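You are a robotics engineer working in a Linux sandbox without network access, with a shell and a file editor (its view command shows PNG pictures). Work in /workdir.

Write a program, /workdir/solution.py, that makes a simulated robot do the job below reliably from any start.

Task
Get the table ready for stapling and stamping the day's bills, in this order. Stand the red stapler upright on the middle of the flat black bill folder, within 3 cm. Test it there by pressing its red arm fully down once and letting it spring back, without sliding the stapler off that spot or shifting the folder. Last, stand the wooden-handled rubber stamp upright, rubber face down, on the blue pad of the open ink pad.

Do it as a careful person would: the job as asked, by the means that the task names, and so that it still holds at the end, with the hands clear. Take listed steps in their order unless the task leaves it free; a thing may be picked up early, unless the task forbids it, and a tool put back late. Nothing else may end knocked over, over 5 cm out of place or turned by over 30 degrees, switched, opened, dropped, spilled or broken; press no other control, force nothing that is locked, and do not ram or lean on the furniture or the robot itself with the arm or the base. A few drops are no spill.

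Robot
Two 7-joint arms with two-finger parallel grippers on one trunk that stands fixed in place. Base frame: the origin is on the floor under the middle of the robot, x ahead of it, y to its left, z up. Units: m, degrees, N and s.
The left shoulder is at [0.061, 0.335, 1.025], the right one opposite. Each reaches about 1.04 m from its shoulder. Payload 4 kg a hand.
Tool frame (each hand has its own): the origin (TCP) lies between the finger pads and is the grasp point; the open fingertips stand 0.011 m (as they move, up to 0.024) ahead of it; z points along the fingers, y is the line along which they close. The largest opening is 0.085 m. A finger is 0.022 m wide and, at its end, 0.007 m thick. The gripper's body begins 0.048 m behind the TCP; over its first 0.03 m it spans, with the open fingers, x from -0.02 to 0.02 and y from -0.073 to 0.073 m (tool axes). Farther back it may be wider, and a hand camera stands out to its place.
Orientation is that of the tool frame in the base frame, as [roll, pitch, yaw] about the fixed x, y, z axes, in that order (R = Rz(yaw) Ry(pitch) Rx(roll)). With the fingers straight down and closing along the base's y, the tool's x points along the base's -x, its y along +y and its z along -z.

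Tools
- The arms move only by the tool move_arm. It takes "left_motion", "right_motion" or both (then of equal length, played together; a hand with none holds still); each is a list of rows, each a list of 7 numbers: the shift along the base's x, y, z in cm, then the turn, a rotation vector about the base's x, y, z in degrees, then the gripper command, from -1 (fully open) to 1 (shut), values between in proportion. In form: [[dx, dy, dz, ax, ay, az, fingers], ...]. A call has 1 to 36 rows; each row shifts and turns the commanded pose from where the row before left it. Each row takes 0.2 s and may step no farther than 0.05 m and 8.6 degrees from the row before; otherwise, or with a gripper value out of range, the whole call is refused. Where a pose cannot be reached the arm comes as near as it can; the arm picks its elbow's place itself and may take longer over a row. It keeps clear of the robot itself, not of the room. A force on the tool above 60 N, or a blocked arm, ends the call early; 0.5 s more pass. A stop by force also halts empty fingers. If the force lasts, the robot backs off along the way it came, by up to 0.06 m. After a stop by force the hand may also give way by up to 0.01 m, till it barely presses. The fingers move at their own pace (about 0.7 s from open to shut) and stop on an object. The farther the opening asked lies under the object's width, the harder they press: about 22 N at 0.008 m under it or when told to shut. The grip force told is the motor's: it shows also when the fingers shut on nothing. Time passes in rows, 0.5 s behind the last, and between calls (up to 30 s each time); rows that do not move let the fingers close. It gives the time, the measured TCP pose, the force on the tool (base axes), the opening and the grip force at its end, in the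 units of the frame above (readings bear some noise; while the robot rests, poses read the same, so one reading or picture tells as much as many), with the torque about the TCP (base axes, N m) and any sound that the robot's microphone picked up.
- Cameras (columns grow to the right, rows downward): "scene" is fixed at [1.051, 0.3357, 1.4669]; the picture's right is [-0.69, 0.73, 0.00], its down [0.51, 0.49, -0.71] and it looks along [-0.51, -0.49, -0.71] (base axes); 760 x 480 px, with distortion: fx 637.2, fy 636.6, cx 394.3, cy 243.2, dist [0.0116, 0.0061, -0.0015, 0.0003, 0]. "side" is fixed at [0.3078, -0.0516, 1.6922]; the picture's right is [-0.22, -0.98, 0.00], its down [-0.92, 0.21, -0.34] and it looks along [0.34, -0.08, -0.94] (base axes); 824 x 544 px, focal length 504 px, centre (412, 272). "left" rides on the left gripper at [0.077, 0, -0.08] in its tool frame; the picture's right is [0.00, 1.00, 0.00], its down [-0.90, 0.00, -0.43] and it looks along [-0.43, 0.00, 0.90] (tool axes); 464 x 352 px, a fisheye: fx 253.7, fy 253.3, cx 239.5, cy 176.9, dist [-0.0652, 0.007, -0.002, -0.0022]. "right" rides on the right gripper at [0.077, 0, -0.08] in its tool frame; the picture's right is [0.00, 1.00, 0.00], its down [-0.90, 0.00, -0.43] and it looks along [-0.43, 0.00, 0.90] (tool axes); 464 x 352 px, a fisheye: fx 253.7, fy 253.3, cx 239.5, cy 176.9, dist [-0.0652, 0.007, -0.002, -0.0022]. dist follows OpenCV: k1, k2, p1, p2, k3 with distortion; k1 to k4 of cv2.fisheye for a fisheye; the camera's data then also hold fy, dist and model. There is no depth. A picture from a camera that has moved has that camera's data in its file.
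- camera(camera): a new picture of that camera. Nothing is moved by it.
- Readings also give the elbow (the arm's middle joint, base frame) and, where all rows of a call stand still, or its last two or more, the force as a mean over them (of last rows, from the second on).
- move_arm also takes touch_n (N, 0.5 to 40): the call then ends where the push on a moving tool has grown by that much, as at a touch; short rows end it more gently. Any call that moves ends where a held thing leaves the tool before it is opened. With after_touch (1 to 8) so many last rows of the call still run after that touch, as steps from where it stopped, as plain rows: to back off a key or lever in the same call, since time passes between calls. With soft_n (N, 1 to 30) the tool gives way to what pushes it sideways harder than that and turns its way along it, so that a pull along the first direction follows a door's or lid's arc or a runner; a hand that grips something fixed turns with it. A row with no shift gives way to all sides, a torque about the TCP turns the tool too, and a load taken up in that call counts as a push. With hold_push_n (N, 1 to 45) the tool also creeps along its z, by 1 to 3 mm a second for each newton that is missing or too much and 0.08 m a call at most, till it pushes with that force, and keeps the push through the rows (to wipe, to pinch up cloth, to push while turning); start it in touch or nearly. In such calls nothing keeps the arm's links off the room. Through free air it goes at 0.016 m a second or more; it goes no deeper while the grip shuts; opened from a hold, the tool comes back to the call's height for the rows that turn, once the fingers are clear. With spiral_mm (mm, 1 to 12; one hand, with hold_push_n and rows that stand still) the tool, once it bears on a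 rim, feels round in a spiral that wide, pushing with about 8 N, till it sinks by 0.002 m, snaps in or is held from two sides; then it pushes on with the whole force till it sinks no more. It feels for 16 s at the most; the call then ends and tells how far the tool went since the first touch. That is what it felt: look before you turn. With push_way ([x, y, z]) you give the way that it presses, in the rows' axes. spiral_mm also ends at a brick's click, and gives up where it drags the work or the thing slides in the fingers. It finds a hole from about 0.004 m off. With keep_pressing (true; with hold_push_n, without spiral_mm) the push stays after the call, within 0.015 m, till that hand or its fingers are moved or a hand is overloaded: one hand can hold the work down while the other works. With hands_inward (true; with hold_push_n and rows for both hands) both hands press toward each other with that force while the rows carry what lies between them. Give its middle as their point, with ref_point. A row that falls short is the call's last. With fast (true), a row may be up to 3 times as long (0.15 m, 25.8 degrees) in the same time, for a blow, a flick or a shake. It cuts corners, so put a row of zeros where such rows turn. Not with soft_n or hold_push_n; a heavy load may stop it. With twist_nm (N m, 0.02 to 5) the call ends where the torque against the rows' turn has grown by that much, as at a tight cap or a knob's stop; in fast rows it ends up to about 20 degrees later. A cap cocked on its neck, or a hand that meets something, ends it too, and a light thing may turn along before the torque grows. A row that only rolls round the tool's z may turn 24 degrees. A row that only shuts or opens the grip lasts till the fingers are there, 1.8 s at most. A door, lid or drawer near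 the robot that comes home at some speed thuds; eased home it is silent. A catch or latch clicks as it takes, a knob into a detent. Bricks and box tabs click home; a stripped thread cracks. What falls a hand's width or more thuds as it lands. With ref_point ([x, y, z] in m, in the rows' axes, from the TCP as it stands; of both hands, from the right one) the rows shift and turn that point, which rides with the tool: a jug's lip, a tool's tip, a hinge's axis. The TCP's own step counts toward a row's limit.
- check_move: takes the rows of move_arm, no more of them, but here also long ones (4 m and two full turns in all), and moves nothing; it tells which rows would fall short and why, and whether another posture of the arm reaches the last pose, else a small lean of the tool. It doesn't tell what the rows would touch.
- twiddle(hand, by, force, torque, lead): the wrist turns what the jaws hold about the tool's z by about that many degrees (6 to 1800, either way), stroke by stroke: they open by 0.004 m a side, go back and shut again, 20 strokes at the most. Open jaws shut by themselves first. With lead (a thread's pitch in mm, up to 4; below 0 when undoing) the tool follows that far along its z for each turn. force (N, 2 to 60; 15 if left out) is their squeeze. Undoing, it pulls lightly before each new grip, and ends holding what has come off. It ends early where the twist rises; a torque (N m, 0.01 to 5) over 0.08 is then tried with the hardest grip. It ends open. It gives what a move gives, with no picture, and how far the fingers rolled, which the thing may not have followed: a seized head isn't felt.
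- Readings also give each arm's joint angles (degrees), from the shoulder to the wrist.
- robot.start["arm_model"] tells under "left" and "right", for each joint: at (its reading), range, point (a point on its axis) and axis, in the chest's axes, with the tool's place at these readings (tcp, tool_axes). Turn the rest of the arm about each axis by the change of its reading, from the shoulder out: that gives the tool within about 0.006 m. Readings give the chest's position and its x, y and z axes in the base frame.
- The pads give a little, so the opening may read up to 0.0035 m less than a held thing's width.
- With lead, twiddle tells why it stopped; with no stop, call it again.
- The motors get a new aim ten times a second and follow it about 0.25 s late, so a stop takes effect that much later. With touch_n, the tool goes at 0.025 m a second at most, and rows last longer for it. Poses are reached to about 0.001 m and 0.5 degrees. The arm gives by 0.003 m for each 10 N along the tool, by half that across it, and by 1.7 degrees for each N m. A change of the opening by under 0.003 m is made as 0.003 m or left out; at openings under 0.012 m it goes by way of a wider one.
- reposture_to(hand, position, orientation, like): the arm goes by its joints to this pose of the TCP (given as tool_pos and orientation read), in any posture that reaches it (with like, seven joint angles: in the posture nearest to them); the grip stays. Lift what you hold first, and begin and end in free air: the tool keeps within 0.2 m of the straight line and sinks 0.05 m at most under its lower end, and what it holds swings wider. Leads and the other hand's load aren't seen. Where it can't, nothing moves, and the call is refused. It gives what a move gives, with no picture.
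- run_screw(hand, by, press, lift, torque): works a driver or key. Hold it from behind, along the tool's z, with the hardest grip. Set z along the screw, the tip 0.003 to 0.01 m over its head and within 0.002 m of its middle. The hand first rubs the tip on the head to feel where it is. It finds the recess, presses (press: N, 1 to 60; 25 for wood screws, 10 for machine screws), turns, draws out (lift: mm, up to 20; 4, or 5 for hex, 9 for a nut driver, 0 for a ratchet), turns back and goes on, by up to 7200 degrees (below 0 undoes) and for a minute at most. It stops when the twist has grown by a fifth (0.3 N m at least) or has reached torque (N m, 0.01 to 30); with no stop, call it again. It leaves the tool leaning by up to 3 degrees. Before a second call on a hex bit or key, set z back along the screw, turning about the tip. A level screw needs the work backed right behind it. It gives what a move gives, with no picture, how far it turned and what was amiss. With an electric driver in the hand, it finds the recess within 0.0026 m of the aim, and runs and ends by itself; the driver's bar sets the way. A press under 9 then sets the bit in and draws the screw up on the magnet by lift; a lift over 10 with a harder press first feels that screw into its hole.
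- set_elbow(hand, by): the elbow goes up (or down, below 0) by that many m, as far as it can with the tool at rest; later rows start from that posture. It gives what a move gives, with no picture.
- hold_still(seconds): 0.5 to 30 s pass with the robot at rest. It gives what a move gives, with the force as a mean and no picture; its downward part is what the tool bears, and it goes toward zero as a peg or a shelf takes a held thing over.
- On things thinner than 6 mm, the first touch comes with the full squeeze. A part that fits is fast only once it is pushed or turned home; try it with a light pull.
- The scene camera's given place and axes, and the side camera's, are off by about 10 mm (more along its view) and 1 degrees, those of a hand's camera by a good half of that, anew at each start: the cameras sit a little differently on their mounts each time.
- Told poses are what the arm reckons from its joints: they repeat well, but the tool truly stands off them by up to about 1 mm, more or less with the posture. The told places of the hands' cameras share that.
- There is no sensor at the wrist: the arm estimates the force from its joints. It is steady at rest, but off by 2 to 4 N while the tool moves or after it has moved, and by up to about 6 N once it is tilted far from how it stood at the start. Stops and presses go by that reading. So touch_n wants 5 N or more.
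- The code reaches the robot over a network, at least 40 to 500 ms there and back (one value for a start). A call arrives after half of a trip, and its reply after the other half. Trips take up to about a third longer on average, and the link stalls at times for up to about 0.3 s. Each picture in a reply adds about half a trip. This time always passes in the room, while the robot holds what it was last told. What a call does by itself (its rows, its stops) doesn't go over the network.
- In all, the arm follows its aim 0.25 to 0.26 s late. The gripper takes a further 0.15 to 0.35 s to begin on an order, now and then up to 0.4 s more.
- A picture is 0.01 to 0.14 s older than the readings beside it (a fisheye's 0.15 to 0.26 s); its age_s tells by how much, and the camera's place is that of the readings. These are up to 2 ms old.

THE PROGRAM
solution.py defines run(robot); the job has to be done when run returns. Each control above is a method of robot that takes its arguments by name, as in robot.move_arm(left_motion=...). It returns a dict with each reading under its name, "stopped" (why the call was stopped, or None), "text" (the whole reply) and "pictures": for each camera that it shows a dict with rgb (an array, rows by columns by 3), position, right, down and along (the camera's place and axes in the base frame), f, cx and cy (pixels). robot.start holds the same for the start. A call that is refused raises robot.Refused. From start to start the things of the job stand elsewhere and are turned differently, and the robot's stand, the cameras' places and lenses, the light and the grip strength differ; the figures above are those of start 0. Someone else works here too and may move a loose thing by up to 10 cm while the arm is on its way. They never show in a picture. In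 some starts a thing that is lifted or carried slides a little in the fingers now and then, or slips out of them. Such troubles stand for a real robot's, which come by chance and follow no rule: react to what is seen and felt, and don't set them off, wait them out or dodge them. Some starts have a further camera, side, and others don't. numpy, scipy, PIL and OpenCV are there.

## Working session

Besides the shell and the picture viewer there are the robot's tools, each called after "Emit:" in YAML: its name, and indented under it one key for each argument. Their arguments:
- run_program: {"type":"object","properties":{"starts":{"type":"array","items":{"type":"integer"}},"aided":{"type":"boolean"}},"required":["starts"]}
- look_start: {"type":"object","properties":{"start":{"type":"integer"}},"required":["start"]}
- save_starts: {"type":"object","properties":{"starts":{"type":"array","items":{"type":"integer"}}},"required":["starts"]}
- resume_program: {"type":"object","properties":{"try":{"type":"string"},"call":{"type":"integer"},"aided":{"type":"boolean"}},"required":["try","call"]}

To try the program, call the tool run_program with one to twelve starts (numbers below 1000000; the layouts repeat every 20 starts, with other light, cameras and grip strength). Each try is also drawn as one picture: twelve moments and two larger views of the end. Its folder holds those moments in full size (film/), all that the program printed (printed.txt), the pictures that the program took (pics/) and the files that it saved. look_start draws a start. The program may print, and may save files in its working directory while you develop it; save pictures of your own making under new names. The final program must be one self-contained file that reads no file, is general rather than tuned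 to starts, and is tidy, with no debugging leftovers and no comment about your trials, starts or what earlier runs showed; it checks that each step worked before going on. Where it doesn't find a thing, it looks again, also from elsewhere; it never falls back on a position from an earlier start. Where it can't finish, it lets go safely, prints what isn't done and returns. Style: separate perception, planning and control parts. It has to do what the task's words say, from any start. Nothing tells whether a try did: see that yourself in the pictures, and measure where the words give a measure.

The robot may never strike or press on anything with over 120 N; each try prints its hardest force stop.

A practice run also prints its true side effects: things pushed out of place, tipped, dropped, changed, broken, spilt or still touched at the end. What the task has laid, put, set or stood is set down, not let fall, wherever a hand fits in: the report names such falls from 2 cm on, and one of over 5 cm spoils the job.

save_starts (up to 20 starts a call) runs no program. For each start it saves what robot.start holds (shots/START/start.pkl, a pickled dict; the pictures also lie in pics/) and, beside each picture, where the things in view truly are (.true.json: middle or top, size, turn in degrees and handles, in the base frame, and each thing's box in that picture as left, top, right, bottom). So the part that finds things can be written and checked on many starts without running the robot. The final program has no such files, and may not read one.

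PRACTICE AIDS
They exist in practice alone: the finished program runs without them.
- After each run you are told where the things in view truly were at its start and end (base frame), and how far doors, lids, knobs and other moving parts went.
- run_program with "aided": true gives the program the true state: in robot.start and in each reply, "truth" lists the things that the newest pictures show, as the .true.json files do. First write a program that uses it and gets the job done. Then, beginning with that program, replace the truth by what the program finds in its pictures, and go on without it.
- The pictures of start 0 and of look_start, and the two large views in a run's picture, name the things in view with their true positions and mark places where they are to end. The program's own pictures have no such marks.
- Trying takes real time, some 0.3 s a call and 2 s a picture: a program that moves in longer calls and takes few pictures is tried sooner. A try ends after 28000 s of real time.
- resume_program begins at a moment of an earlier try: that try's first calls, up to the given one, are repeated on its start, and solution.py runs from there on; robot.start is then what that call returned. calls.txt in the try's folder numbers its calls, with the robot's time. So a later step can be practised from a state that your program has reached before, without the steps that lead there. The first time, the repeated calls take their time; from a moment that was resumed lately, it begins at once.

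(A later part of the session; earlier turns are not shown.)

```bash
cd /workdir && sed -n 521,1010p solution.py
```

```text
        points = np.dstack([cells, np.full(counts, self.height)])
        colour = 2 * np.clip(view.sample(kind, view.project(points)), 0, 1) - 1
        self.seen = view.sees(points, blockers)
        self.colour = (colour * self.seen).astype(np.float32)

    def blobs(self, count):
        """Places of the strongest patches of about the kind's size."""
        width = self.size[:2].min() / self.kind.grain
        colour = (self.colour + 1) * self.seen
        blob = cv2.GaussianBlur(colour, (0, 0), 0.3 * width) - 0.7 * cv2.GaussianBlur(colour, (0, 0), 0.9 * width)
        peaks = (blob == ndimage.maximum_filter(blob, int(width) + 1)) & (blob > 0.15)
        cells = np.argwhere(peaks[self.border:-self.border, self.border:-self.border]) + self.border
        return cells[np.argsort(-blob[tuple(cells.T)])[:count]] * self.kind.grain + self.origin

    def best_shift(self, pose, reach, rest):
        """Slide a silhouette to where the colour fills it best.  Gives the match and the pose there."""
        grain, eye = self.kind.grain, self.view.eye
        shadows = []
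        for rays in coloured_parts(self.kind, pose @ rest, eye):
            shadow = eye[:2] + rays[:, :2] * (self.height - eye[2]) / np.minimum(rays[:, 2:], -0.02)
            shadows.append((shadow - self.origin) / grain)
        rim, slack = 5, int(reach / grain)
        low = np.concatenate(shadows).min(axis=0).astype(int) - rim
        high = np.concatenate(shadows).max(axis=0).astype(int) + rim + 2
        if (low < slack).any() or (high + slack > self.colour.shape).any():
            return -1.0, pose
        inside = np.zeros(high - low, np.uint8)
        for shadow in shadows:
            cv2.fillConvexPoly(inside, cv2.convexHull(np.int32((shadow - low)[:, ::-1] * 16)), 1, shift=4)
        ring = cv2.dilate(inside, np.ones((3, 3)), iterations=rim - 1) - inside
        pattern = (inside / inside.sum() - ring / ring.sum()).astype(np.float32) / 2
        patch = self.colour[low[0] - slack:high[0] + slack, low[1] - slack:high[1] + slack]
        scores = cv2.matchTemplate(patch, pattern, cv2.TM_CCORR)
        best = np.array(np.unravel_index(scores.argmax(), scores.shape))
        return float(scores.max()), shift(*(best - slack) * grain) @ pose

    def guesses(self, rests):
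        """The likeliest poses for each patch of colour, way of resting and half turn."""
        for place, rest in product(self.blobs(5), rests):
            for first in np.arange(0, self.kind.period, 180):
                yaws = np.arange(first, min(first + 180, self.kind.period), 10)
                pose = shift(*place, self.level)
                for reach in (0.4 * self.size.max(), 0.15 * self.size.max()):
                    tries = [self.best_shift(shift(*pose[:3, 3]) @ turn("z", yaw), reach, rest) for yaw in yaws]
                    match, pose = max(tries, key=lambda attempt: attempt[0])
                    if match < 0.15:
                        break
                else:
                    yield Thing(self.kind, pose @ rest, match=match)


def merit(thing):
    return thing.match + thing.fit * min(1.0, 0.4 + thing.shown)


def credible(thing):
    if not thing.kind.crisp:
        return thing.match > 0.6
    if thing.shown < WELL_SHOWN:
        return thing.shown > 0.25 and thing.match > 0.2 and thing.fit > 0.65
    return thing.match > 0.2 and thing.fit > 0.3 and merit(thing) > 0.6 + 0.3 * thing.shown


def calibrate(mount, things, tool_views, apparent):
    """Adjust a hand camera's mount so that its pictures of the same resting things agree.

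    `apparent` gives the poses at which the things appear in the last of the views.
    """
    seen = [(thing, [view for view in thing.views if view in tool_views]) for thing in things]
    seen = [(thing, views) for thing, views in seen if views]
    if not seen:
        return
    spread = np.r_[0.005, 0.005, 0.01, [0.007] * 3, [0.03, 0.03, 0.3] * len(seen)]
    change = np.r_[mount, np.zeros(3 * len(seen))]

    def poses(values):
        return [slid(thing.pose, part) for (thing, _), part in zip(seen, values[6:].reshape(-1, 3))]

    def errors(values, scale):
        mount[:] = values[:6]
        found = [edges.errors(pose) for group, pose in zip(traced, poses(values)) for edges in group]
        return np.r_[0.3 * softened(np.concatenate(found), scale), values / spread]

    for reach, scales in ((0.006, (10, 3)), (0.004, (1.2,)), (0.002, (0.6,))):
        traced = [[trace_edges(view, thing.kind, apparent.get(thing, pose) if view is tool_views[-1] else pose, reach)
                   for view in views] for (thing, views), pose in zip(seen, poses(change))]
        for scale in scales:
            change = least_squares(errors, change, x_scale=spread, max_nfev=5, args=(scale,)).x
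        mount[:], apparent = change[:6], {}
    for (thing, _), pose in zip(seen, poses(change)):
        thing.pose = pose


class Scene:
    """What is known of the things on the table and of the hand cameras' mounts."""

    def __init__(self):
        self.things = {}
        self.mounts = {side: np.zeros(6) for side in ("left", "right")}
        self._looks = {side: [] for side in self.mounts}
        self._placings = []         # each place at which a thing has been measured
        self._surveyed = []
        self._toward_lid = np.zeros(3)      # from the ink pad; the longer, the surer

    def boxes(self, without=()):
        boxes = [box for kind, thing in self.things.items() if kind not in without for box in thing.boxes()]
        if PAD in self.things and PAD not in without:
            pad = self.things[PAD].pose
            toward_lid = self._toward_lid @ pad[:3, :3]
            boxes += [lid.moved(pad) for lid in PAD_LIDS if unit(lid.pose[:3, 3]) @ toward_lid > -1.5]
        return boxes

    def footprints(self):
        """Points of the table on which things have been seen."""
        sure = [thing for thing in self._placings if thing.fit > 0.6 and thing.pose[2, 3] < TABLE_HEIGHT + 0.005]
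        return np.vstack([*self._surveyed, *(apply(thing.pose, part) for thing in sure for part in thing.kind.parts)])

    def blockers(self, kind):
        """Boxes that may hide a part of this kind of thing."""
        return self.boxes(without=(kind, FOLDER, PAD, TREE))

    def level_under(self, kind, point):
        """Height of what a thing of this kind would rest on at a point."""
        for base, height in ((FOLDER, FOLDER_THICKNESS), (PAD, PAD_HEIGHT)):
            if kind in (STAPLER, STAMP) and base in self.things:
                top = self.things[base].boxes()[-1]
                if (np.abs(top.local(point)) < top.half)[:2].all():
                    return TABLE_HEIGHT + height
        return TABLE_HEIGHT

    def search(self, view, kind, area=WORK_AREA, tipped=False):
        """The places within an area where a picture may show a kind of thing, best first."""
        blockers = self.blockers(kind)
        rests = [np.eye(4)] + (kind.fallen if tipped else [])
        level = self.level_under(kind, area.pose[:3, 3]) if area is not WORK_AREA else TABLE_HEIGHT
        top_view = TopView(view, kind, area, level, blockers)
        guesses = sorted(top_view.guesses(rests), key=lambda guess: -guess.match)
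        if not kind.crisp:
            return guesses
        guesses = [guess for guess in guesses[:10] if guess.match > guesses[0].match - 0.25]
        for guess in guesses:
            ray = np.r_[guess.pose[:2, 3], top_view.height] - view.eye
            guess.pose = shift(*ray * (self.level_under(kind, guess.pose[:3, 3]) - level) / ray[2]) @ guess.pose
        return sorted((settle([view], guess, blockers) for guess in guesses), key=merit, reverse=True)

    def survey(self, views, kinds, tipped=False):
        """Find things anywhere on the table, trusting places on which several pictures agree."""
        for kind in kinds:
            self.things.pop(kind, None)
            found = [[thing for thing in self.search(view, kind, tipped=tipped) if self._has_room(thing)]
                     for view in views]
            doubt = 0.9 if kind.crisp else 0.2
            best_vote = 0.35 if kind.crisp else 0.15
            for candidate in (thing for things in found for thing in things):
                near = [[thing for thing in things if apart(thing.pose, candidate.pose) < 0.06] for things in found]
                voters = [things[0] for things in near if things and merit(things[0]) > doubt]
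                weights = np.array([merit(thing) - doubt for thing in voters])
                if weights.sum() > best_vote:
                    best_vote, pose = weights.sum(), voters[weights.argmax()].pose.copy()
                    pose[:2, 3] = np.average([thing.pose[:2, 3] for thing in voters], axis=0, weights=weights)
                    self.things[kind] = Thing(kind, pose)
        self._surveyed += [self.things[kind].pose[:3, 3].copy() for kind in kinds if kind in self.things]

    def _has_room(self, thing):
        tall = [other for other in self.things.values() if not other.kind.crisp]
        return all(apart(thing.pose, other.pose) > 0.06 for other in tall)

    def seen_from_two_sides(self, thing, side):
        headings = [heading(view.tool) for view in thing.views if view.mount is self.mounts[side]]
        return any(abs(wrap(first - second)) > 60 for first, second in product(headings, headings))

    def update(self, view, side, held=None, tipped=()):
        """Take in a hand's picture.  Gives for each kind whether it is measured (True), gone (False) or neither."""
        sightings = {kind: self._follow(view, kind, kind in tipped) for kind in list(self.things) if kind is not held}
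        apparent = {self._enter(sighting, view): sighting.pose for sighting in sightings.values() if sighting}
        if held is None:
            self._looks[side] = self._looks[side][:4] + self._looks[side][4:][-3:] + [view]
            calibrate(self.mounts[side], self._placings, self._looks[side], apparent)
        for thing, pose in apparent.items():
            self._refine(thing, pose, side, thing.kind in tipped)
        if sightings.get(PAD):
            self._look_for_lid(view)
        return {kind: sighting and True for kind, sighting in sightings.items()}

    def _look_for_lid(self, view):
        """Weigh on which side of the ink pad its black lid lies open.  Until that is plain, it counts as on both."""
        pad = self.things[PAD].pose
        for lid in PAD_LIDS:
            points = apply(pad @ lid.pose, np.array(list(product(*[np.linspace(-0.7, 0.7, 5)] * 2, [0]))) * lid.half)
            black = np.sign(view.sample(FOLDER, view.project(points)[None])[0] - 0.5)
            vote = np.mean(black * view.sees(points, self.blockers(PAD)))
            self._toward_lid += vote * pad[:3, :3] @ unit(lid.pose[:3, 3])

    def _follow(self, view, kind, tipped):
        """Check a thing's place against a picture.  Gives the thing if it can be measured, and False if it is gone."""
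        known, blockers = self.things[kind], self.blockers(kind)
        close = view.is_close_to(known.pose[:3, 3])
        as_known = settle([view], known, blockers, spread=(0.001, 0.001, 0.01), reaches=(0.003,))
        hidden = as_known.shown < (0.2 if close and kind.crisp else 0.8)
        if hidden or (as_known.fit > 0.6 and as_known.shown < WELL_SHOWN):
            return None
        thing = settle([view], known, blockers) if kind.crisp else Thing(kind, known.pose)
        if thing.fit < (0.75 if close and thing.shown > 0.85 else 0.6):
            area = Box(shift(*known.pose[:3, 3]), np.array([0.13, 0.13, 0]))
            found = next(filter(credible, self.search(view, kind, area, tipped or not known.upright)), None)
            if found and (found.fit > thing.fit + 0.1 or not kind.crisp):
                thing = found
            elif thing.fit < 0.4:
                return False if close and coverage(view, known, blockers) < 0.7 else None
        if thing.upright and known.upright and abs(wrap(heading(thing.pose) - heading(known.pose))) > 165:
            thing = settle([view], thing.end_for_end(), blockers) if kind.crisp else thing
        if kind.crisp and close and thing.shown > WELL_SHOWN:
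            return thing
        if not kind.crisp or (apart(thing.pose, known.pose) > 0.025 and thing.fit > 0.65 and thing.shown > 0.25):
            self.things[kind] = Thing(kind, thing.pose)
        return None

    def _enter(self, sighting, view):
        """Add a picture to the thing's present placing, or open a new placing if the thing has plainly moved."""
        known = self.things[sighting.kind]
        moved = apart(sighting.pose, known.pose) > 0.035 or swing(sighting.pose, known.pose) > 12
        if moved or known not in self._placings:
            known = self.things[sighting.kind] = sighting
            self._placings.append(known)
        known.views = [older for older in known.views if np.linalg.norm(older.eye - view.eye) > 0.02] + [view]
        return known

    def _refine(self, thing, apparent, side, tipped):
        """Measure a thing in its newest picture, and forget older ones that disagree."""
        kind, blockers, (*older, newest) = thing.kind, self.blockers(thing.kind), thing.views[-5:]
        if self.seen_from_two_sides(thing, side):
            thing.pose = self._joint_pose(thing, tipped)
        shared, alone = (settle([newest], Thing(kind, pose), blockers) for pose in (thing.pose, apparent))
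        fresh = alone if alone.fit > shared.fit + 0.2 else shared
        thing.pose, thing.fit, thing.shown = fresh.pose, fresh.fit, fresh.shown
        for view in older:
            then = settle([view], thing, blockers, reaches=(0.006, 0.003))
            if then.fit < 0.3 or apart(then.pose, thing.pose) > 0.005:
                thing.views.remove(view)

    def _joint_pose(self, thing, tipped):
        """Pictures from two sides also tell the nose from the tail, and whether a thing rests on some edge."""
        blockers, views = self.blockers(thing.kind), thing.views[-4:]
        ways = [thing, thing.end_for_end()] if thing.kind is STAPLER else [thing]
        ways = [settle(views, way, blockers) for way in ways]
        best = max(ways, key=lambda way: way.fit)
        if tipped and best.fit < 0.7:
            free = nudged_about(thing.boxes()[-1].pose[:3, 3])
            for way in [settle(views, way, blockers, free, spread=[0.01] * 3 + [0.2] * 3) for way in ways]:
                if way.fit > max(best.fit + 0.1, 0.6) and self._could_rest(way):
                    best = way
        return best.pose

    def _could_rest(self, thing):
        """Whether a thing reaches down to the table, or to a flat thing under it, and no deeper."""
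        corners = thing.corners()
        propped = any(box.distance(corners).min() < 0.008 for box in self.boxes(without=(thing.kind,)))
        return -0.006 < corners[:, 2].min() - TABLE_HEIGHT < 0.005 + PAD_HEIGHT * propped

    def find_in_hand(self, view, kind, expected):
        """Where a held thing is: about as expected, unless the picture plainly shows that it has slid or swung."""
        move, closing_axis = nudged_about(view.tool[:3, 3]), view.tool[:3, 1]
        best = barely_settle(view, Thing(kind, expected), move, [0.0003] * 3 + [0.004] * 3)
        for swung, sunk in product((0, -15, 15, -30, 30), (0, 0.01, 0.02)):
            if best.fit > 0.65:
                break
            start = move(expected, np.r_[0, 0, -sunk, np.radians(swung) * closing_axis])
            thing = settle([view], Thing(kind, start), move=move, spread=(0.004, 0.004, 0.006, 0.12, 0.12, 0.12),
                           reaches=(0.008, 0.006, 0.004, 0.002, 0.001))
            if thing.fit > max(best.fit + 0.1, 0.6) and thing.fit * thing.shown > 0.3:
                best = thing
        return best if best.fit > 0.5 else Thing(kind, expected)


# =============================================================================
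# Planning
# =============================================================================

OPEN = 0.085
APPROACH_OPENING = 0.064
SNUG_OPENING = 0.048        # for a thing that stands close beside another
HOVER = 0.095               # the hand looks and waits this far back along its fingers
CARRY_HEIGHTS = {STAPLER: 0.06, STAMP: 0.047}       # of a carried thing's underside over the table
SAGGED_HEIGHT = 0.032       # it may slide down to about here in the fingers
FINGERS_DOWN = np.diag([-1.0, 1.0, -1.0, 1.0])
CAMERA_IN_TOOL = np.array([0.077, 0.0, -0.08])
TABLE = Box.spanning((0.15, 1.3), (-0.8, 0.8), (0, TABLE_HEIGHT))
MAST = Box.spanning((-0.1, -0.02), (-0.03, 0.03), (0, 1.8))


def backed(pose, distance=HOVER):
    return pose @ shift(z=-distance)


def raised(pose, height):
    return shift(z=max(0.0, height - pose[2, 3])) @ pose


def likeness(pose, headings):
    """By how many degrees a pose falls short of a quarter turn from each of some headings."""
    return sum(max(0.0, 90 - abs(wrap(heading(pose) - other))) for other in headings)


def cheapest_first(options):
    """The choices among (cost, choice) pairs that have a finite cost."""
    return [choice for cost, choice in sorted(options, key=lambda option: option[0]) if np.isfinite(cost)]


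def leaning(azimuth, lean, flipped=False):
    """Tool orientation whose fingers point down and, by `lean`, toward `azimuth`; the jaws close level."""
    return turn("z", azimuth) @ turn("y", -lean) @ FINGERS_DOWN @ turn("z", 180 * flipped)


def between(start, end, share, long_way=False):
    """The pose part way from one to another, turning about the vertical the short or the long way."""
    quaternion = Rotation.from_matrix(end[:3, :3] @ start[:3, :3].T).as_quat()
    twist = wrap(np.degrees(2 * np.arctan2(quaternion[2], quaternion[3])))
    twist -= 360 * np.sign(twist) * long_way
    rest = rotvec_between(start, turn("z", -twist) @ end)
    pose = turn("z", share * twist) @ spin(share * rest) @ start
    pose[:3, 3] = start[:3, 3] + share * (end[:3, 3] - start[:3, 3])
    return pose


def path_through(keys, stride=0.025, turning=6.0):
    """One pose for each row of a move through key poses, easing in and out at each."""
    path = []
    for start, end in zip(keys, keys[1:]):
        length = max(np.linalg.norm(end[:3, 3] - start[:3, 3]) / stride, swing(start, end) / turning)
        if length > 1e-3:
            speeds = np.ones(int(np.ceil(length)) + 1)
            speeds[[0, -1]] = 0.5
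            path += [between(start, end, share) for share in np.cumsum(speeds) / speeds.sum()]
    return path or keys[-1:]


def finger_balls(opening):
    """Rows of (x, y, z, radius) in the tool frame that cover the fingers."""
    half, tip = opening / 2, fingertip_reach(opening)
    pads = [(x, side * (half + 0.004), z, 0.007)
            for side, x, z in product((1, -1), (-0.006, 0.006), (tip - 0.006, tip - 0.02))]
    links = [ball for side in (1, -1) for ball in ((0, side * (half + 0.014), -0.025, 0.018),
                                                   (0, side * (0.034 + half / 2), -0.06, 0.024))]
    return np.array(pads + links)


BODY_BALLS = np.array([
    (0, 0, -0.070, 0.026), (0, 0, -0.105, 0.045), (0, 0, -0.15, 0.05), (0, 0, -0.2, 0.052), (0, 0, -0.25, 0.052),
    (0, 0, -0.31, 0.06), (0.08, 0, -0.092, 0.028), (-0.045, 0, -0.1, 0.032),
    (0.055, 0.025, -0.175, 0.038), (0.055, -0.025, -0.175, 0.038)])


def hand_balls(opening):
    return np.vstack([finger_balls(opening), BODY_BALLS])


def load_balls(kind, held):
    """Small balls over the faces of a held thing, in the tool frame; `held` is its pose there."""
    points = []
    for box in kind.bulk:
        ticks = [np.linspace(-half, half, int(half / 0.009) + 2) for half in box.half]
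        points.append(apply(held @ box.pose, np.array(list(product(*ticks)))))
    points = np.concatenate(points)
    return np.c_[points, np.full(len(points), 0.002)]


def clearance(poses, balls, boxes):
    """For each tool pose, the least gap between its balls and the boxes."""
    poses = np.asarray(poses)
    centres = np.einsum("...ij,bj->...bi", poses[..., :3, :3], balls[:, :3]) + poses[..., None, :3, 3]
    gaps = [(box.distance(centres) - balls[:, 3]).min(axis=-1) for box in boxes]
    return np.min(gaps + [np.ones(poses.shape[:-2])], axis=0)


class Arm:
    """The kinematics of one arm, to rehearse paths before they are played."""

    def __init__(self, start, side):
        model = start["arm_model"][side]
        chest = shift(*start["chest position"])
        chest[:3, :3] = np.transpose(start["chest axes"])
        tool = shift(*model["tcp"])
        tool[:3, :3] = Rotation.from_matrix(np.transpose(model["tool_axes"])).as_matrix()
        self.side, self.tool = side, chest @ tool
        self.at = np.radians(model["at"])
        self.limits = np.radians(np.array(model["range"]) + [5, -5])
        self.points = apply(chest, model["point"])
        self.axes = unit(np.array(model["axis"]) @ chest[:3, :3].T)
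        shoulder, elbow, wrist = self.points[[1, 3, 5]]
        self.shoulder, self.hand_length = shoulder, np.linalg.norm(self.tool[:3, 3] - wrist)
        self.reach = np.linalg.norm(elbow - shoulder) + np.linalg.norm(wrist - elbow)

    def slack(self, poses):
        """How much farther the arm could stretch at these tool poses."""
        wrist = poses[..., :3, 3] - self.hand_length * poses[..., :3, 2]
        return self.reach - np.linalg.norm(wrist - self.shoulder, axis=-1)

    def drawn_in(self, pose, distance):
        """A pose shifted level toward the shoulder."""
        return shift(*distance * unit(self.shoulder - pose[:3, 3])[:2]) @ pose

    def forward(self, joints):
        """The tool's pose, and each joint's place and axis."""
        moved, points, axes = np.eye(4), [], []
        for point, axis, angle in zip(self.points, self.axes, joints - self.at):
            points.append(apply(moved, point))
            axes.append(moved[:3, :3] @ axis)
            step = spin(axis * angle)
            step[:3, 3] = point - step[:3, :3] @ point
            moved = moved @ step
        return moved @ self.tool, np.array(points), np.array(axes)

    def follow(self, joints, path):
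        """Follow a path with the least joint motion, as the robot does.

        Gives the last joint angles and points along the arm at each pose, or None if it can't.
        """
        limbs = []
        tool, points, axes = self.forward(joints)
        for pose in path:
            before = joints
            for gain in (0.5, 1.0, 1.0):
                error = np.r_[pose[:3, 3] - tool[:3, 3], cv2.Rodrigues(pose[:3, :3] @ tool[:3, :3].T)[0].ravel()]
                jacobian = np.vstack([np.cross(axes, tool[:3, 3] - points).T, axes.T])
                joints = joints + gain * jacobian.T @ np.linalg.solve(jacobian @ jacobian.T + 1e-5 * np.eye(6), error)
                tool, points, axes = self.forward(joints)
            low, high = np.minimum(self.limits[:, 0], before), np.maximum(self.limits[:, 1], before)
            strained = (joints < low) | (joints > high) | (np.abs(joints - before) > 0.35)
            if strained.any() or np.linalg.norm(pose[:3, 3] - tool[:3, 3]) > 0.002:
                return None
            shoulder, elbow, wrist = points[[1, 3, 5]]
            limbs.append(np.vstack([np.linspace(shoulder, elbow, 5)[2:], np.linspace(elbow, wrist, 5)[1:]]))
        return joints, np.array(limbs)


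@dataclass
class State:
    """A hand's tool pose and joint angles."""
    arm: Arm
    pose: np.ndarray
    joints: np.ndarray


@dataclass
class Move:
    path: list
    end: State

    @property
    def climbs(self):
        """Whether the path arches over something."""
        heights = [pose[2, 3] for pose in self.path]
        return max(heights) > max(heights[0], heights[-1]) + 0.01


@dataclass
class Delivery:
    """A carry to just over the pose in which a held thing is to be set down."""
    carry: Move
    goal: np.ndarray
    cost: float


@dataclass
class Grip:
    """A way to take a thing: the tool's pose in the thing's frame."""
    reach: np.ndarray       # as the open jaws come in
    hold: np.ndarray        # once the jaws have shut and turned the thing
    opening: float
    cost: float


def stapler_grips(opening, offsets):
    """Across the red shell, at some offsets from the centre of weight.

    Askew and rolled grips are for tight places.  The jaws undo a skew, but only a part of a roll.
    """
    grips = []
    for offset, lean, flipped in product(offsets, range(-40, 41, 10), (False, True)):
        at_shell = shift(x=offset - 0.003, z=0.044 + 0.12 * offset)
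        square = leaning(0, lean, flipped) @ shift(z=0.003)
        for skew, roll in product((0, -10, 10), (0, -5, 5, -10, 10, -20, 20)):
            cost = 0.012 * abs(lean) + 0.08 * abs(skew) + 0.12 * abs(roll) + 2000 * offset ** 2
            reach = at_shell @ turn("z", skew) @ turn("x", roll) @ square
            grips.append(Grip(reach, at_shell @ turn("x", 0.6 * roll) @ square, opening, cost))
    return grips


def stamp_grips(opening):
    """On the round knob, from any side.  A fallen stamp is taken with the fingertips, to keep them off the table."""
```

```bash
cd /workdir && sed -n 1011,1420p solution.py
```

```text
    grips = []
    slants = [(lean, 0.0) for lean in range(0, 51, 10)] + list(product(range(40, 81, 10), (0.015, 0.02)))
    for azimuth, (lean, back), flipped in product(range(0, 360, 15), slants, (False, True)):
        if lean or not flipped:
            pose = backed(shift(*KNOB_MIDDLE) @ leaning(azimuth, lean, flipped), back)
            block_hidden = flipped and lean > 10        # the camera then looks down the stamp's axis
            grips.append(Grip(pose, pose, opening, 0.015 * lean + (back / 0.015) ** 3 + 0.2 * block_hidden))
    return grips


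def awkward_grips():
    """On a fallen stamp's knob, also askew and from the block's side, where the hand can only lay it down again."""
    grips = []
    for rest, lean, roll, skew, back, flipped in product(
            STAMP.fallen, range(-40, 41, 10), (0, -10, 10, -20, 20), (0, -15, 15), (0.015, 0.02), (False, True)):
        from_above = turn("z", bearing(rest[:3, 2]) + skew) @ turn("x", roll) @ leaning(0, lean, flipped)
        pose = backed(np.linalg.inv(rest) @ shift(*apply(rest, KNOB_MIDDLE)) @ from_above, back)
        cost = 0.01 * abs(lean) + 0.03 * abs(roll) + 0.03 * abs(skew) + (back / 0.015) ** 3
        grips.append(Grip(pose, pose, SNUG_OPENING, cost))
    return grips


GRIP_SETS = {STAPLER: [stapler_grips(APPROACH_OPENING, [0.0]), stapler_grips(SNUG_OPENING, np.arange(-2, 3) * 0.015)],
             STAMP: [stamp_grips(APPROACH_OPENING), stamp_grips(SNUG_OPENING), awkward_grips()]}


def rolling_arc(stapler):
    """Offsets for a fingertip that draws the base plate's upper edge round its lower one, and then leaves it."""
    outward, angles = unit(-stapler[:3, 2] * [1, 1, 0]), np.radians(np.arange(0, 69, 4))[:, None]
    arc = ((STAPLER_WIDTH * np.sin(angles) + STAPLER_PLATE * (1 - np.cos(angles))) * outward
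           + (STAPLER_WIDTH * (np.cos(angles) - 1) + STAPLER_PLATE * np.sin(angles)) * UP)
    return np.vstack([arc, arc[-1] + np.arange(1, 8)[:, None] * (0.003 * outward + 0.001 * UP)])


class Planner:
    """Chooses hands, grips and paths that keep clear of everything the scene knows."""

    def __init__(self, scene):
        self.scene = scene

    def obstacles(self, without=()):
        things = [Box(box.pose, box.half + [0.004, 0.004, 0], box.rounding) for box in self.scene.boxes(without)]
        return things + [MAST, TABLE]

    def rehearse(self, state, path, balls, margin, without=()):
        """The move along a path, if it keeps the margin (or all the room it begins with) everywhere."""
        boxes = self.obstacles(without)
        gaps = clearance([state.pose] + path, balls, boxes)
        if gaps.min() < min(margin, gaps[0] - 0.001) or state.arm.slack(np.array(path)).min() < 0.004:
            return None
        followed = state.arm.follow(state.joints, path)
        if followed is None:
            return None
        joints, limbs = followed
        gaps = np.min([box.distance(limbs).min(axis=1) for box in boxes], axis=0)
        return Move(path, State(state.arm, path[-1], joints)) if gaps.min() > min(0.07, gaps[0] - 0.001) else None

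    def straight(self, state, end, opening, without=()):
        """A short straight move toward or away from a thing."""
        return self.rehearse(state, path_through([state.pose, end], 0.015), hand_balls(opening), 0.002, without)

    def travel(self, state, end, ways=(False, True), lowest=0.0):
        """A move of the empty hand through free air; `ways` tells whether it may turn the long way round."""
        start, balls = state.pose, hand_balls(OPEN)
        margin = min(0.025, float(clearance(end, balls, self.obstacles())) - 0.001)
        if margin < 0.005 or state.arm.slack(end) < 0.008:
            return None
        heights = [height for height in (0, TABLE_HEIGHT + 0.22, SAFE_HEIGHT) if height >= lowest]
        for height, inward, long_way in product(heights, (0, 0.12), ways):
            middle = raised(state.arm.drawn_in(between(start, end, 0.5, long_way), inward), height)
            routes = [[start, middle, end]] if inward or long_way or height else [[start, end]]
            if height > min(start[2, 3], end[2, 3]) + 0.02:
                top = raised(state.arm.drawn_in(start, inward), height)
                upright = [[start, top, middle, raised(end, height), end], [start, top, middle, end]]
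                routes = upright[:1] if lowest else routes + upright
            for keys in routes:
                move = self.rehearse(state, path_through(keys, 0.035, 7.0), balls, margin)
                if move:
                    return move
        return None

    def first_travel(self, state, poses, lowest=0.0):
        """The move to the first of some poses that the hand can get to, with a short turn if that can be."""
        balls, boxes = hand_balls(OPEN), self.obstacles()
        poses = [pose for pose in poses if state.arm.slack(pose) > 0.015 and clearance(pose, balls, boxes) > 0.02]
        tries = [(pose, long_way) for batch in (poses[:6], poses[6:24]) for long_way in (False, True) for pose in batch]
        return next(filter(None, (self.travel(state, pose, (long_way,), lowest) for pose, long_way in tries)), None)

    def park(self, state):
        """A move up, back and out to the side, where the hand is out of the other one's way."""
        x, y, _ = state.arm.shoulder
        poses = [shift(x + ahead, y + np.sign(y) * aside, SAFE_HEIGHT) @ leaning(azimuth, 0)
                 for ahead, aside in ((0.35, 0.15), (0.45, 0.1), (0.35, 0.03)) for azimuth in range(0, 360, 60)]
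        poses[:6] = sorted(poses[:6], key=lambda pose: swing(state.pose, pose))
        return self.first_travel(state, poses)

    def overview(self, state, point, unlike=()):
        """A move high over the table, to where the hand's camera sees a point and all around it."""
        options = []
        for azimuth, lean, flipped in product(range(0, 360, 20), (0, 10, 20, 30), (False, True)):
            pose = shift(*point) @ leaning(azimuth, lean, flipped)
            if lean or not flipped:
                pose = backed(pose, (SAFE_HEIGHT - point[2]) / np.cos(np.radians(lean)))
                options.append((2 * lean + 0.3 * swing(state.pose, pose) + 2 * likeness(pose, unlike), pose))
        return self.first_travel(state, cheapest_first(options), lowest=SAFE_HEIGHT)

    def viewpoint(self, state, point, distance, unlike=()):
        """A move to where the hand's camera sees a point, turned well away from the given headings."""
        tall = self.scene.boxes(without=JOB_KINDS)
        around = point + 0.05 * np.array([(1, 1, 0), (1, -1, 0), (-1, 1, 0), (-1, -1, 0)])
        options = []
        for azimuth, lean, flipped, nearer in product(range(0, 360, 20), range(0, 41, 10), (False, True), (0, 0.05)):
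            pose = backed(shift(*point) @ leaning(azimuth, lean, flipped), distance - nearer)
            eye = apply(pose, CAMERA_IN_TOOL)
            if (lean or not flipped) and not any(box.hides(eye, around).any() for box in tall):
                cost = 2 * lean + 0.3 * swing(state.pose, pose) + 2 * likeness(pose, unlike) + 400 * nearer
                options.append((cost, pose))
        return self.first_travel(state, cheapest_first(options))

    def goals(self, kind, base):
        """Poses in which a thing stands on the middle of its base, each with a cost."""
        pose = self.scene.things[base].pose
        if kind is STAPLER:
            return [(pose @ shift(z=FOLDER_THICKNESS) @ turn("z", yaw), 0.003 * abs(wrap(yaw - 90, 180)))
                    for yaw in range(0, 360, 15)]
        return [(pose @ shift(z=PAD_HEIGHT) @ turn("z", yaw + off), 0.06 * abs(off))
                for yaw in (0, 180) for off in (0, -5, 5, -10, 10)]

    def over_table(self, points, margin=0.0):
        """Whether points lie amid the places where things have stood, and so surely over the table."""
        hull = cv2.convexHull(self.scene.footprints()[:, :2].astype(np.float32))
        return np.array([cv2.pointPolygonTest(hull, (float(x), float(y)), True) >= margin for x, y, *_ in points])

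    def spare_spots(self, kind, near):
        """Lists of free poses on the table, with costs, to put a thing down and take it anew: upright, else lying."""
        boxes, balls = self.scene.boxes(without=(kind,)), load_balls(kind, np.eye(4))
        grid = np.array([(near[0] + dx, near[1] + dy, TABLE_HEIGHT)
                         for dx, dy in product(np.arange(-0.3, 0.31, 0.025), repeat=2)])
        spots = np.reshape([shift(*spot) @ turn("z", yaw) for spot in grid[self.over_table(grid)]
                            for yaw in range(0, 360, 30)], (-1, 4, 4))

        def ranked(rest, added_costs=0.0):
            poses, underside = spots @ rest, balls[apply(rest, balls[:, :3])[:, 2] < 0.006]
            gaps = clearance(poses, underside, boxes)
            costs = 3 * np.linalg.norm(spots[:, :3, 3] - near, axis=1) + 20 * np.maximum(0.04 - gaps, 0) + added_costs
            middle = 0.6 * kind.bulk[0].corners()
            return [(poses[index], costs[index]) for index in np.argsort(costs)
                    if gaps[index] > 0.01 and self.over_table(apply(poses[index], middle)).all()][:120]

        def lying(rest):
            """A stamp is best laid with its knob toward the robot and with room for a hand that slants over it."""
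            next_grip = shift(*apply(rest, KNOB_MIDDLE)) @ leaning(bearing(-rest[:3, 2]), 40)
            room = clearance(spots @ next_grip, BODY_BALLS, boxes)
            return ranked(rest, 30 * np.maximum(0.05 - room, 0) + 0.5 * (spots @ rest)[:, 0, 2])

        yield ranked(np.eye(4))
        if kind is STAMP:
            yield [spot for rest in kind.fallen for spot in lying(rest)]

    def lift(self, state, kind, held):
        """The lift of a thing just taken, which rights a fallen one if it can; `held` is its pose in the tool frame."""
        start, up, balls = state.pose, (state.pose @ held)[:3, 2], hand_balls(KNOB_WIDTH)
        top = raised(shift(z=0.015) @ start, TABLE_HEIGHT + CARRY_HEIGHTS[kind] + np.linalg.inv(held)[2, 3])
        fallen = up[2] < 0.9
        path = path_through([start, shift(z=0.05) @ start if fallen else top], 0.01)
        rise = self.rehearse(state, path, balls, 0.002, (kind,))
        if rise is None or not fallen:
            return rise
        balls = np.vstack([balls, load_balls(kind, held)])
        for spot in (top, state.arm.drawn_in(top, 0.08)):
            ends = [turned_about(tipped_to(spot, up, UP), turn("z", yaw), spot[:3, 3]) for yaw in range(-175, 176, 35)]
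            costs = [self._strain(state.arm, end, kind) + 0.005 * swing(start, end) for end in ends]
            for end in cheapest_first(zip(costs, ends)):
                for via in ([], [tipped_to(pose, pose[:3, 2], -UP) for pose in (spot, end)]):
                    path = path_through([rise.end.pose, *via, end], 0.01, 5.0)
                    move = self.rehearse(rise.end, path, balls, 0.004, (kind,))
                    if move:
                        return Move(rise.path + move.path, move.end)
        return rise

    def _carry_routes(self, start, end):
        """Key poses of the ways to carry a thing: straight, round, round with the thing turned slim, and over."""
        sideways = unit(np.cross(UP, end[:3, 3] - start[:3, 3]))

        def via(share, aside=0.0, yaw=0.0, long_way=False):
            pose = shift(*aside * sideways) @ between(start, end, share, long_way)
            return turned_about(pose, turn("z", yaw), pose[:3, 3])

        detours = [[via(share, aside)] for aside in (-0.03, 0.03, -0.06, 0.06, -0.1, 0.1, -0.15, 0.15)
                   for share in (0.5, 0.25, 0.75)]
        detours += [[via(0.15, aside / 2, yaw), via(0.65, aside, yaw)]
                    for yaw in (-45, 45, -80, 80, -110, 110) for aside in (0, -0.03, 0.03, -0.06, 0.06, -0.09, 0.09)]
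        detours += [[via(0.5, long_way=True)]]
        yield [start, end]
        for keys in detours:
            if self.over_table([key[:3, 3] for key in keys], margin=0.02).all():
                yield [start, *keys, end]
        for long_way, rise in product((False, True), (0.03, 0.07, 0.125)):
            yield [start, *(shift(z=rise) @ key for key in (start, via(0.5, long_way=long_way), end)), end]

    def carry(self, state, kind, held, goal):
        """A move of a held thing to just over its goal, low over the table if it can be."""
        underside = Thing(kind, goal).corners()[:, 2].min()
        end = shift(z=TABLE_HEIGHT + CARRY_HEIGHTS[kind] - underside) @ goal @ np.linalg.inv(held)
        sagged = np.linalg.inv(state.pose) @ shift(z=SAGGED_HEIGHT - CARRY_HEIGHTS[kind]) @ state.pose @ held
        balls = np.vstack([hand_balls(KNOB_WIDTH), load_balls(kind, held), load_balls(kind, sagged)])
        margin = min(0.012, float(clearance(end, balls, self.obstacles(without=(kind,)))) - 0.001)
        turns = ([state.pose, between(state.pose, end, 0.5, long_way), end] for long_way in (False, True))
        if margin < 0.003 or not any(state.arm.follow(state.joints, path_through(keys)) for keys in turns):
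            return None
        moves = (self.rehearse(state, path_through(keys, 0.018, 5.0), balls, margin, without=(kind,))
                 for keys in self._carry_routes(state.pose, end))
        return next(filter(None, moves), None)

    def put_down(self, state, kind, held, goal):
        """The carry to a goal, if the hand can then also set the thing down and back away."""
        place = goal @ np.linalg.inv(held)
        carry = self.carry(state, kind, held, goal)
        lower = carry and self.straight(carry.end, place, APPROACH_OPENING, without=(kind,))
        leave = lower and self.straight(lower.end, backed(place), APPROACH_OPENING, without=(kind,))
        return carry if leave else None

    def _strain(self, arm, poses, kind, opening=APPROACH_OPENING):
        """A cost for working at tool poses near the end of reach or close to things; infinite where it can't."""
        boxes = self.obstacles(without=(kind, FOLDER, PAD))[:-1]
        slack = np.minimum(arm.slack(poses), arm.slack(poses @ shift(z=-HOVER)))
        gaps = np.minimum(clearance(poses, hand_balls(opening), boxes),
                          clearance(poses @ shift(z=-HOVER), hand_balls(OPEN), boxes) - 0.005)
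        cost = 25 * np.maximum(0.055 - slack, 0) + 30 * np.maximum(0.04 - gaps, 0)
        return np.where((slack > 0.012) & (gaps > 0.004) & (poses[..., 2, 2] < -0.1), cost, np.inf)

    def _goal_costs(self, arm, start, kind, held, goals):
        """The cost of bringing a thing, held at the tool pose `start`, to each of some (pose, cost) goals."""
        places = np.reshape([goal for goal, _ in goals], (-1, 4, 4)) @ np.linalg.inv(held)
        return self._strain(arm, places, kind) + 0.005 * swing(start, places) + [cost for _, cost in goals]

    def delivery(self, state, kind, held, goals):
        """The delivery of a thing in the hand to the best of some goals that it can be brought to."""
        costs = self._goal_costs(state.arm, state.pose, kind, held, goals)
        for index in np.argsort(costs)[:min(24, np.isfinite(costs).sum())]:
            carry = self.put_down(state, kind, held, goals[index][0])
            if carry:
                return Delivery(carry, goals[index][0], costs[index] + 3.0 * carry.climbs)
        return None

    def transfer(self, states, kind, grips, goals):
        """The best of some grips, and the move to hover over it, from which a thing can be brought to one of the goals.

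        `states` lists the hands, the preferred one first.
        """
        thing, opening = self.scene.things[kind], grips[0].opening
        picks = thing.pose @ np.array([grip.reach for grip in grips])
        fits = (clearance(picks, BODY_BALLS, thing.boxes()) > -0.001) & (picks[:, 2, 2] < -0.55)
        for width, margin in ((opening, 0.002), (KNOB_WIDTH, 0.001)):
            fits[fits] = clearance(picks[fits], hand_balls(width), self.obstacles(without=(kind,))) > margin
        options = []
        for rank, state in enumerate(states):
            costs = self._strain(state.arm, picks, kind, opening) + 0.002 * swing(state.pose, picks) + 0.6 * rank
            of_hand = []
            for number in np.flatnonzero(fits & np.isfinite(costs)):
                grip, pick, cost = grips[number], picks[number], costs[number] + grips[number].cost
                goal_costs = self._goal_costs(state.arm, pick, kind, np.linalg.inv(grip.hold), goals)
                at_best = cost + goal_costs.min(initial=np.inf)
                of_hand.append((at_best, (at_best, cost, state, grip, pick)))
            options += cheapest_first(of_hand)[:40]
        rehearsed = []
        for at_best, cost, state, grip, pick in sorted(options, key=lambda option: option[0]):
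            if len(rehearsed) == 8 or any(total < at_best + 0.5 for total, _ in rehearsed):
                break
            held = np.linalg.inv(grip.hold)
            approach = self.travel(state, backed(pick))
            descend = approach and self.straight(approach.end, pick, opening, without=(kind,))
            lift = descend and self.lift(descend.end, kind, held)
            delivery = lift and self.delivery(lift.end, kind, held, goals)
            if delivery:
                rehearsed.append((cost + delivery.cost, (grip, approach)))
        return cheapest_first(rehearsed)[0] if rehearsed else (None, None)

    def _poke(self, state, options, motion):
        """The move to hover over the best of some (cost, pose) options from which shut fingers can make a motion."""
        options = [(cost + self._strain(state.arm, pose, STAPLER) + 0.005 * swing(state.pose, pose), pose)
                   for cost, pose in options]
        for pose in cheapest_first(options)[:20]:
            approach = self.travel(state, backed(pose))
            path = path_through([backed(pose), pose], 0.015) + [shift(*offset) @ pose for offset in motion]
            if approach and self.rehearse(approach.end, path, hand_balls(0.0), 0.002, without=(STAPLER,)):
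                return approach, pose
        return None, None

    def press(self, state):
        """The move to hover over the stapler's nose, and the tool pose at which shut fingers touch it."""
        stapler = self.scene.things[STAPLER].pose
        spot, options = apply(stapler, STAPLER_PRESS_SPOT), []
        for lean, azimuth, flipped in product((0, 10, 20, 30), range(0, 360, 45), (False, True)):
            pose = backed(shift(*spot) @ leaning(heading(stapler) + azimuth, lean, flipped), fingertip_reach(0))
            options.append((0.05 * lean + 0.3 * (azimuth % 90 > 0), shift(z=0.011 * np.sin(np.radians(lean))) @ pose))
        return self._poke(state, options, [(0, 0, -0.018)])

    def roll_up(self, state):
        """For a stapler on its side: the move to hover, and the tool pose that touches its base plate's upper edge."""
        stapler = self.scene.things[STAPLER].pose
        spot = apply(stapler, (0, np.sign(stapler[2, 1]) * STAPLER_WIDTH / 2, STAPLER_PLATE - 0.003))
        options = []
        for lean, azimuth, roll in product((0, 10, 20, 30), (0, 180), (90, -90)):
            tip = shift(*spot) @ leaning(heading(stapler) + azimuth, lean) @ turn("z", roll)
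            options.append((0.05 * lean, shift(z=0.007 * np.sin(np.radians(lean))) @ backed(tip, fingertip_reach(0))))
        return self._poke(state, options, rolling_arc(stapler))


# =============================================================================
# Control
# =============================================================================

GRIP_WIDTHS = {STAPLER: 0.035, STAMP: 0.031}
SIDEWAYS_YIELD = 0.0002     # metres that a pressing hand gives way for each newton
EASY_POSTURE = [-15, 20, -40, 85, 15, 80, 150]      # joint angles with the elbow up and the shoulder in mid range


class Setback(Exception):
    """A step did not work; the job may take it up again."""


class Hand:
    """Plays moves on one arm and reads its senses."""

    def __init__(self, robot, side):
        self.robot, self.side = robot, side
        self.arm = Arm(robot.start, side)
        self.reading = robot.start
        self.asked_opening = OPEN

    @property
    def pose(self):
        pose = shift(*self.reading[f"{self.side}_tool_pos"])
        pose[:3, :3] = Rotation.from_euler("xyz", self.reading[f"{self.side}_orientation"], degrees=True).as_matrix()
        return pose

    @property
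    def state(self):
        return State(self.arm, self.pose, np.radians(self.reading[f"{self.side}_joint angles"]))

    @property
    def opening(self):
        return self.reading[f"{self.side}_width"]

    @property
    def force(self):
        return np.array(self.reading.get(f"{self.side}_mean force", self.reading[f"{self.side}_contact_force"]))

    def holds(self, kind):
        return abs(self.opening - GRIP_WIDTHS[kind]) < 0.0065

    def _call(self, control, **arguments):
        try:
            self.reading = control(**arguments)
        except self.robot.Refused as refusal:
            raise Setback(f"a move was refused: {refusal}") from refusal

    def _play(self, steps, **options):
        """Play rows of shifts and turns (radians).  Gives the reason if the robot stopped early."""
        fingers = 1 - 2 * self.asked_opening / OPEN
        rows = [[*map(float, 100 * step[:3]), *map(float, np.degrees(step[3:])), fingers] for step in np.asarray(steps)]
        for first in range(0, len(rows), 36):
            self._call(self.robot.move_arm, **{f"{self.side}_motion": rows[first:first + 36]}, **options)
            if self.reading["stopped"]:
                return self.reading["stopped"]
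        return None

    def _steps(self, path):
        poses = [self.pose, *path]
        return [np.r_[end[:3, 3] - start[:3, 3], rotvec_between(start, end)] for start, end in zip(poses, poses[1:])]

    def follow(self, path):
        """Go along a path and check that the hand got to its end."""
        stopped = self._play(self._steps(path) + [np.zeros(6)])
        if stopped or np.linalg.norm(self.pose[:3, 3] - path[-1][:3, 3]) > 0.012:
            raise Setback(f"the {self.side} hand did not finish a move: {stopped or 'it fell short'}")

    def feel_toward(self, end, stride, force=6.0):
        """Go straight toward a pose until something is touched.  Gives whether something was."""
        last_touch = None
        while self._play(self._steps(path_through([self.pose, end], stride)), touch_n=force):
            if "left the tool" in self.reading["stopped"]:
                raise Setback("the thing slipped out of the fingers")
            # The force reading is noisy in motion, so a touch counts when it repeats at the same place.
            if last_touch is not None and np.linalg.norm(self.pose[:3, 3] - last_touch) < 0.002:
                return True
            last_touch, stride = self.pose[:3, 3], 0.0015
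        return False

    def nudge(self, offset):
        """Shift the commanded pose a little, then rest so that the force reads steady."""
        return self._play([np.r_[offset, 0, 0, 0]] + [np.zeros(6)] * 2)

    def raise_elbow(self):
        """Swing the elbow up, away from the table and the trunk, while the tool rests."""
        self._call(self.robot.set_elbow, hand=self.side, by=0.3)

    def unwind_shoulder(self):
        """If the shoulder is twisted toward its limit, change to an easy posture, high in free air."""
        if abs(self.state.joints[0]) > np.pi / 2:
            self.follow(path_through([self.pose, raised(self.pose, SAFE_HEIGHT + 0.08)]))
            self._call(self.robot.reposture_to, hand=self.side, position=self.pose[:3, 3].tolist(),
                       orientation=list(self.reading[f"{self.side}_orientation"]), like=EASY_POSTURE)

    def set_opening(self, opening):
        if opening != self.asked_opening:
            self.asked_opening = opening
            self._play([np.zeros(6)])
```

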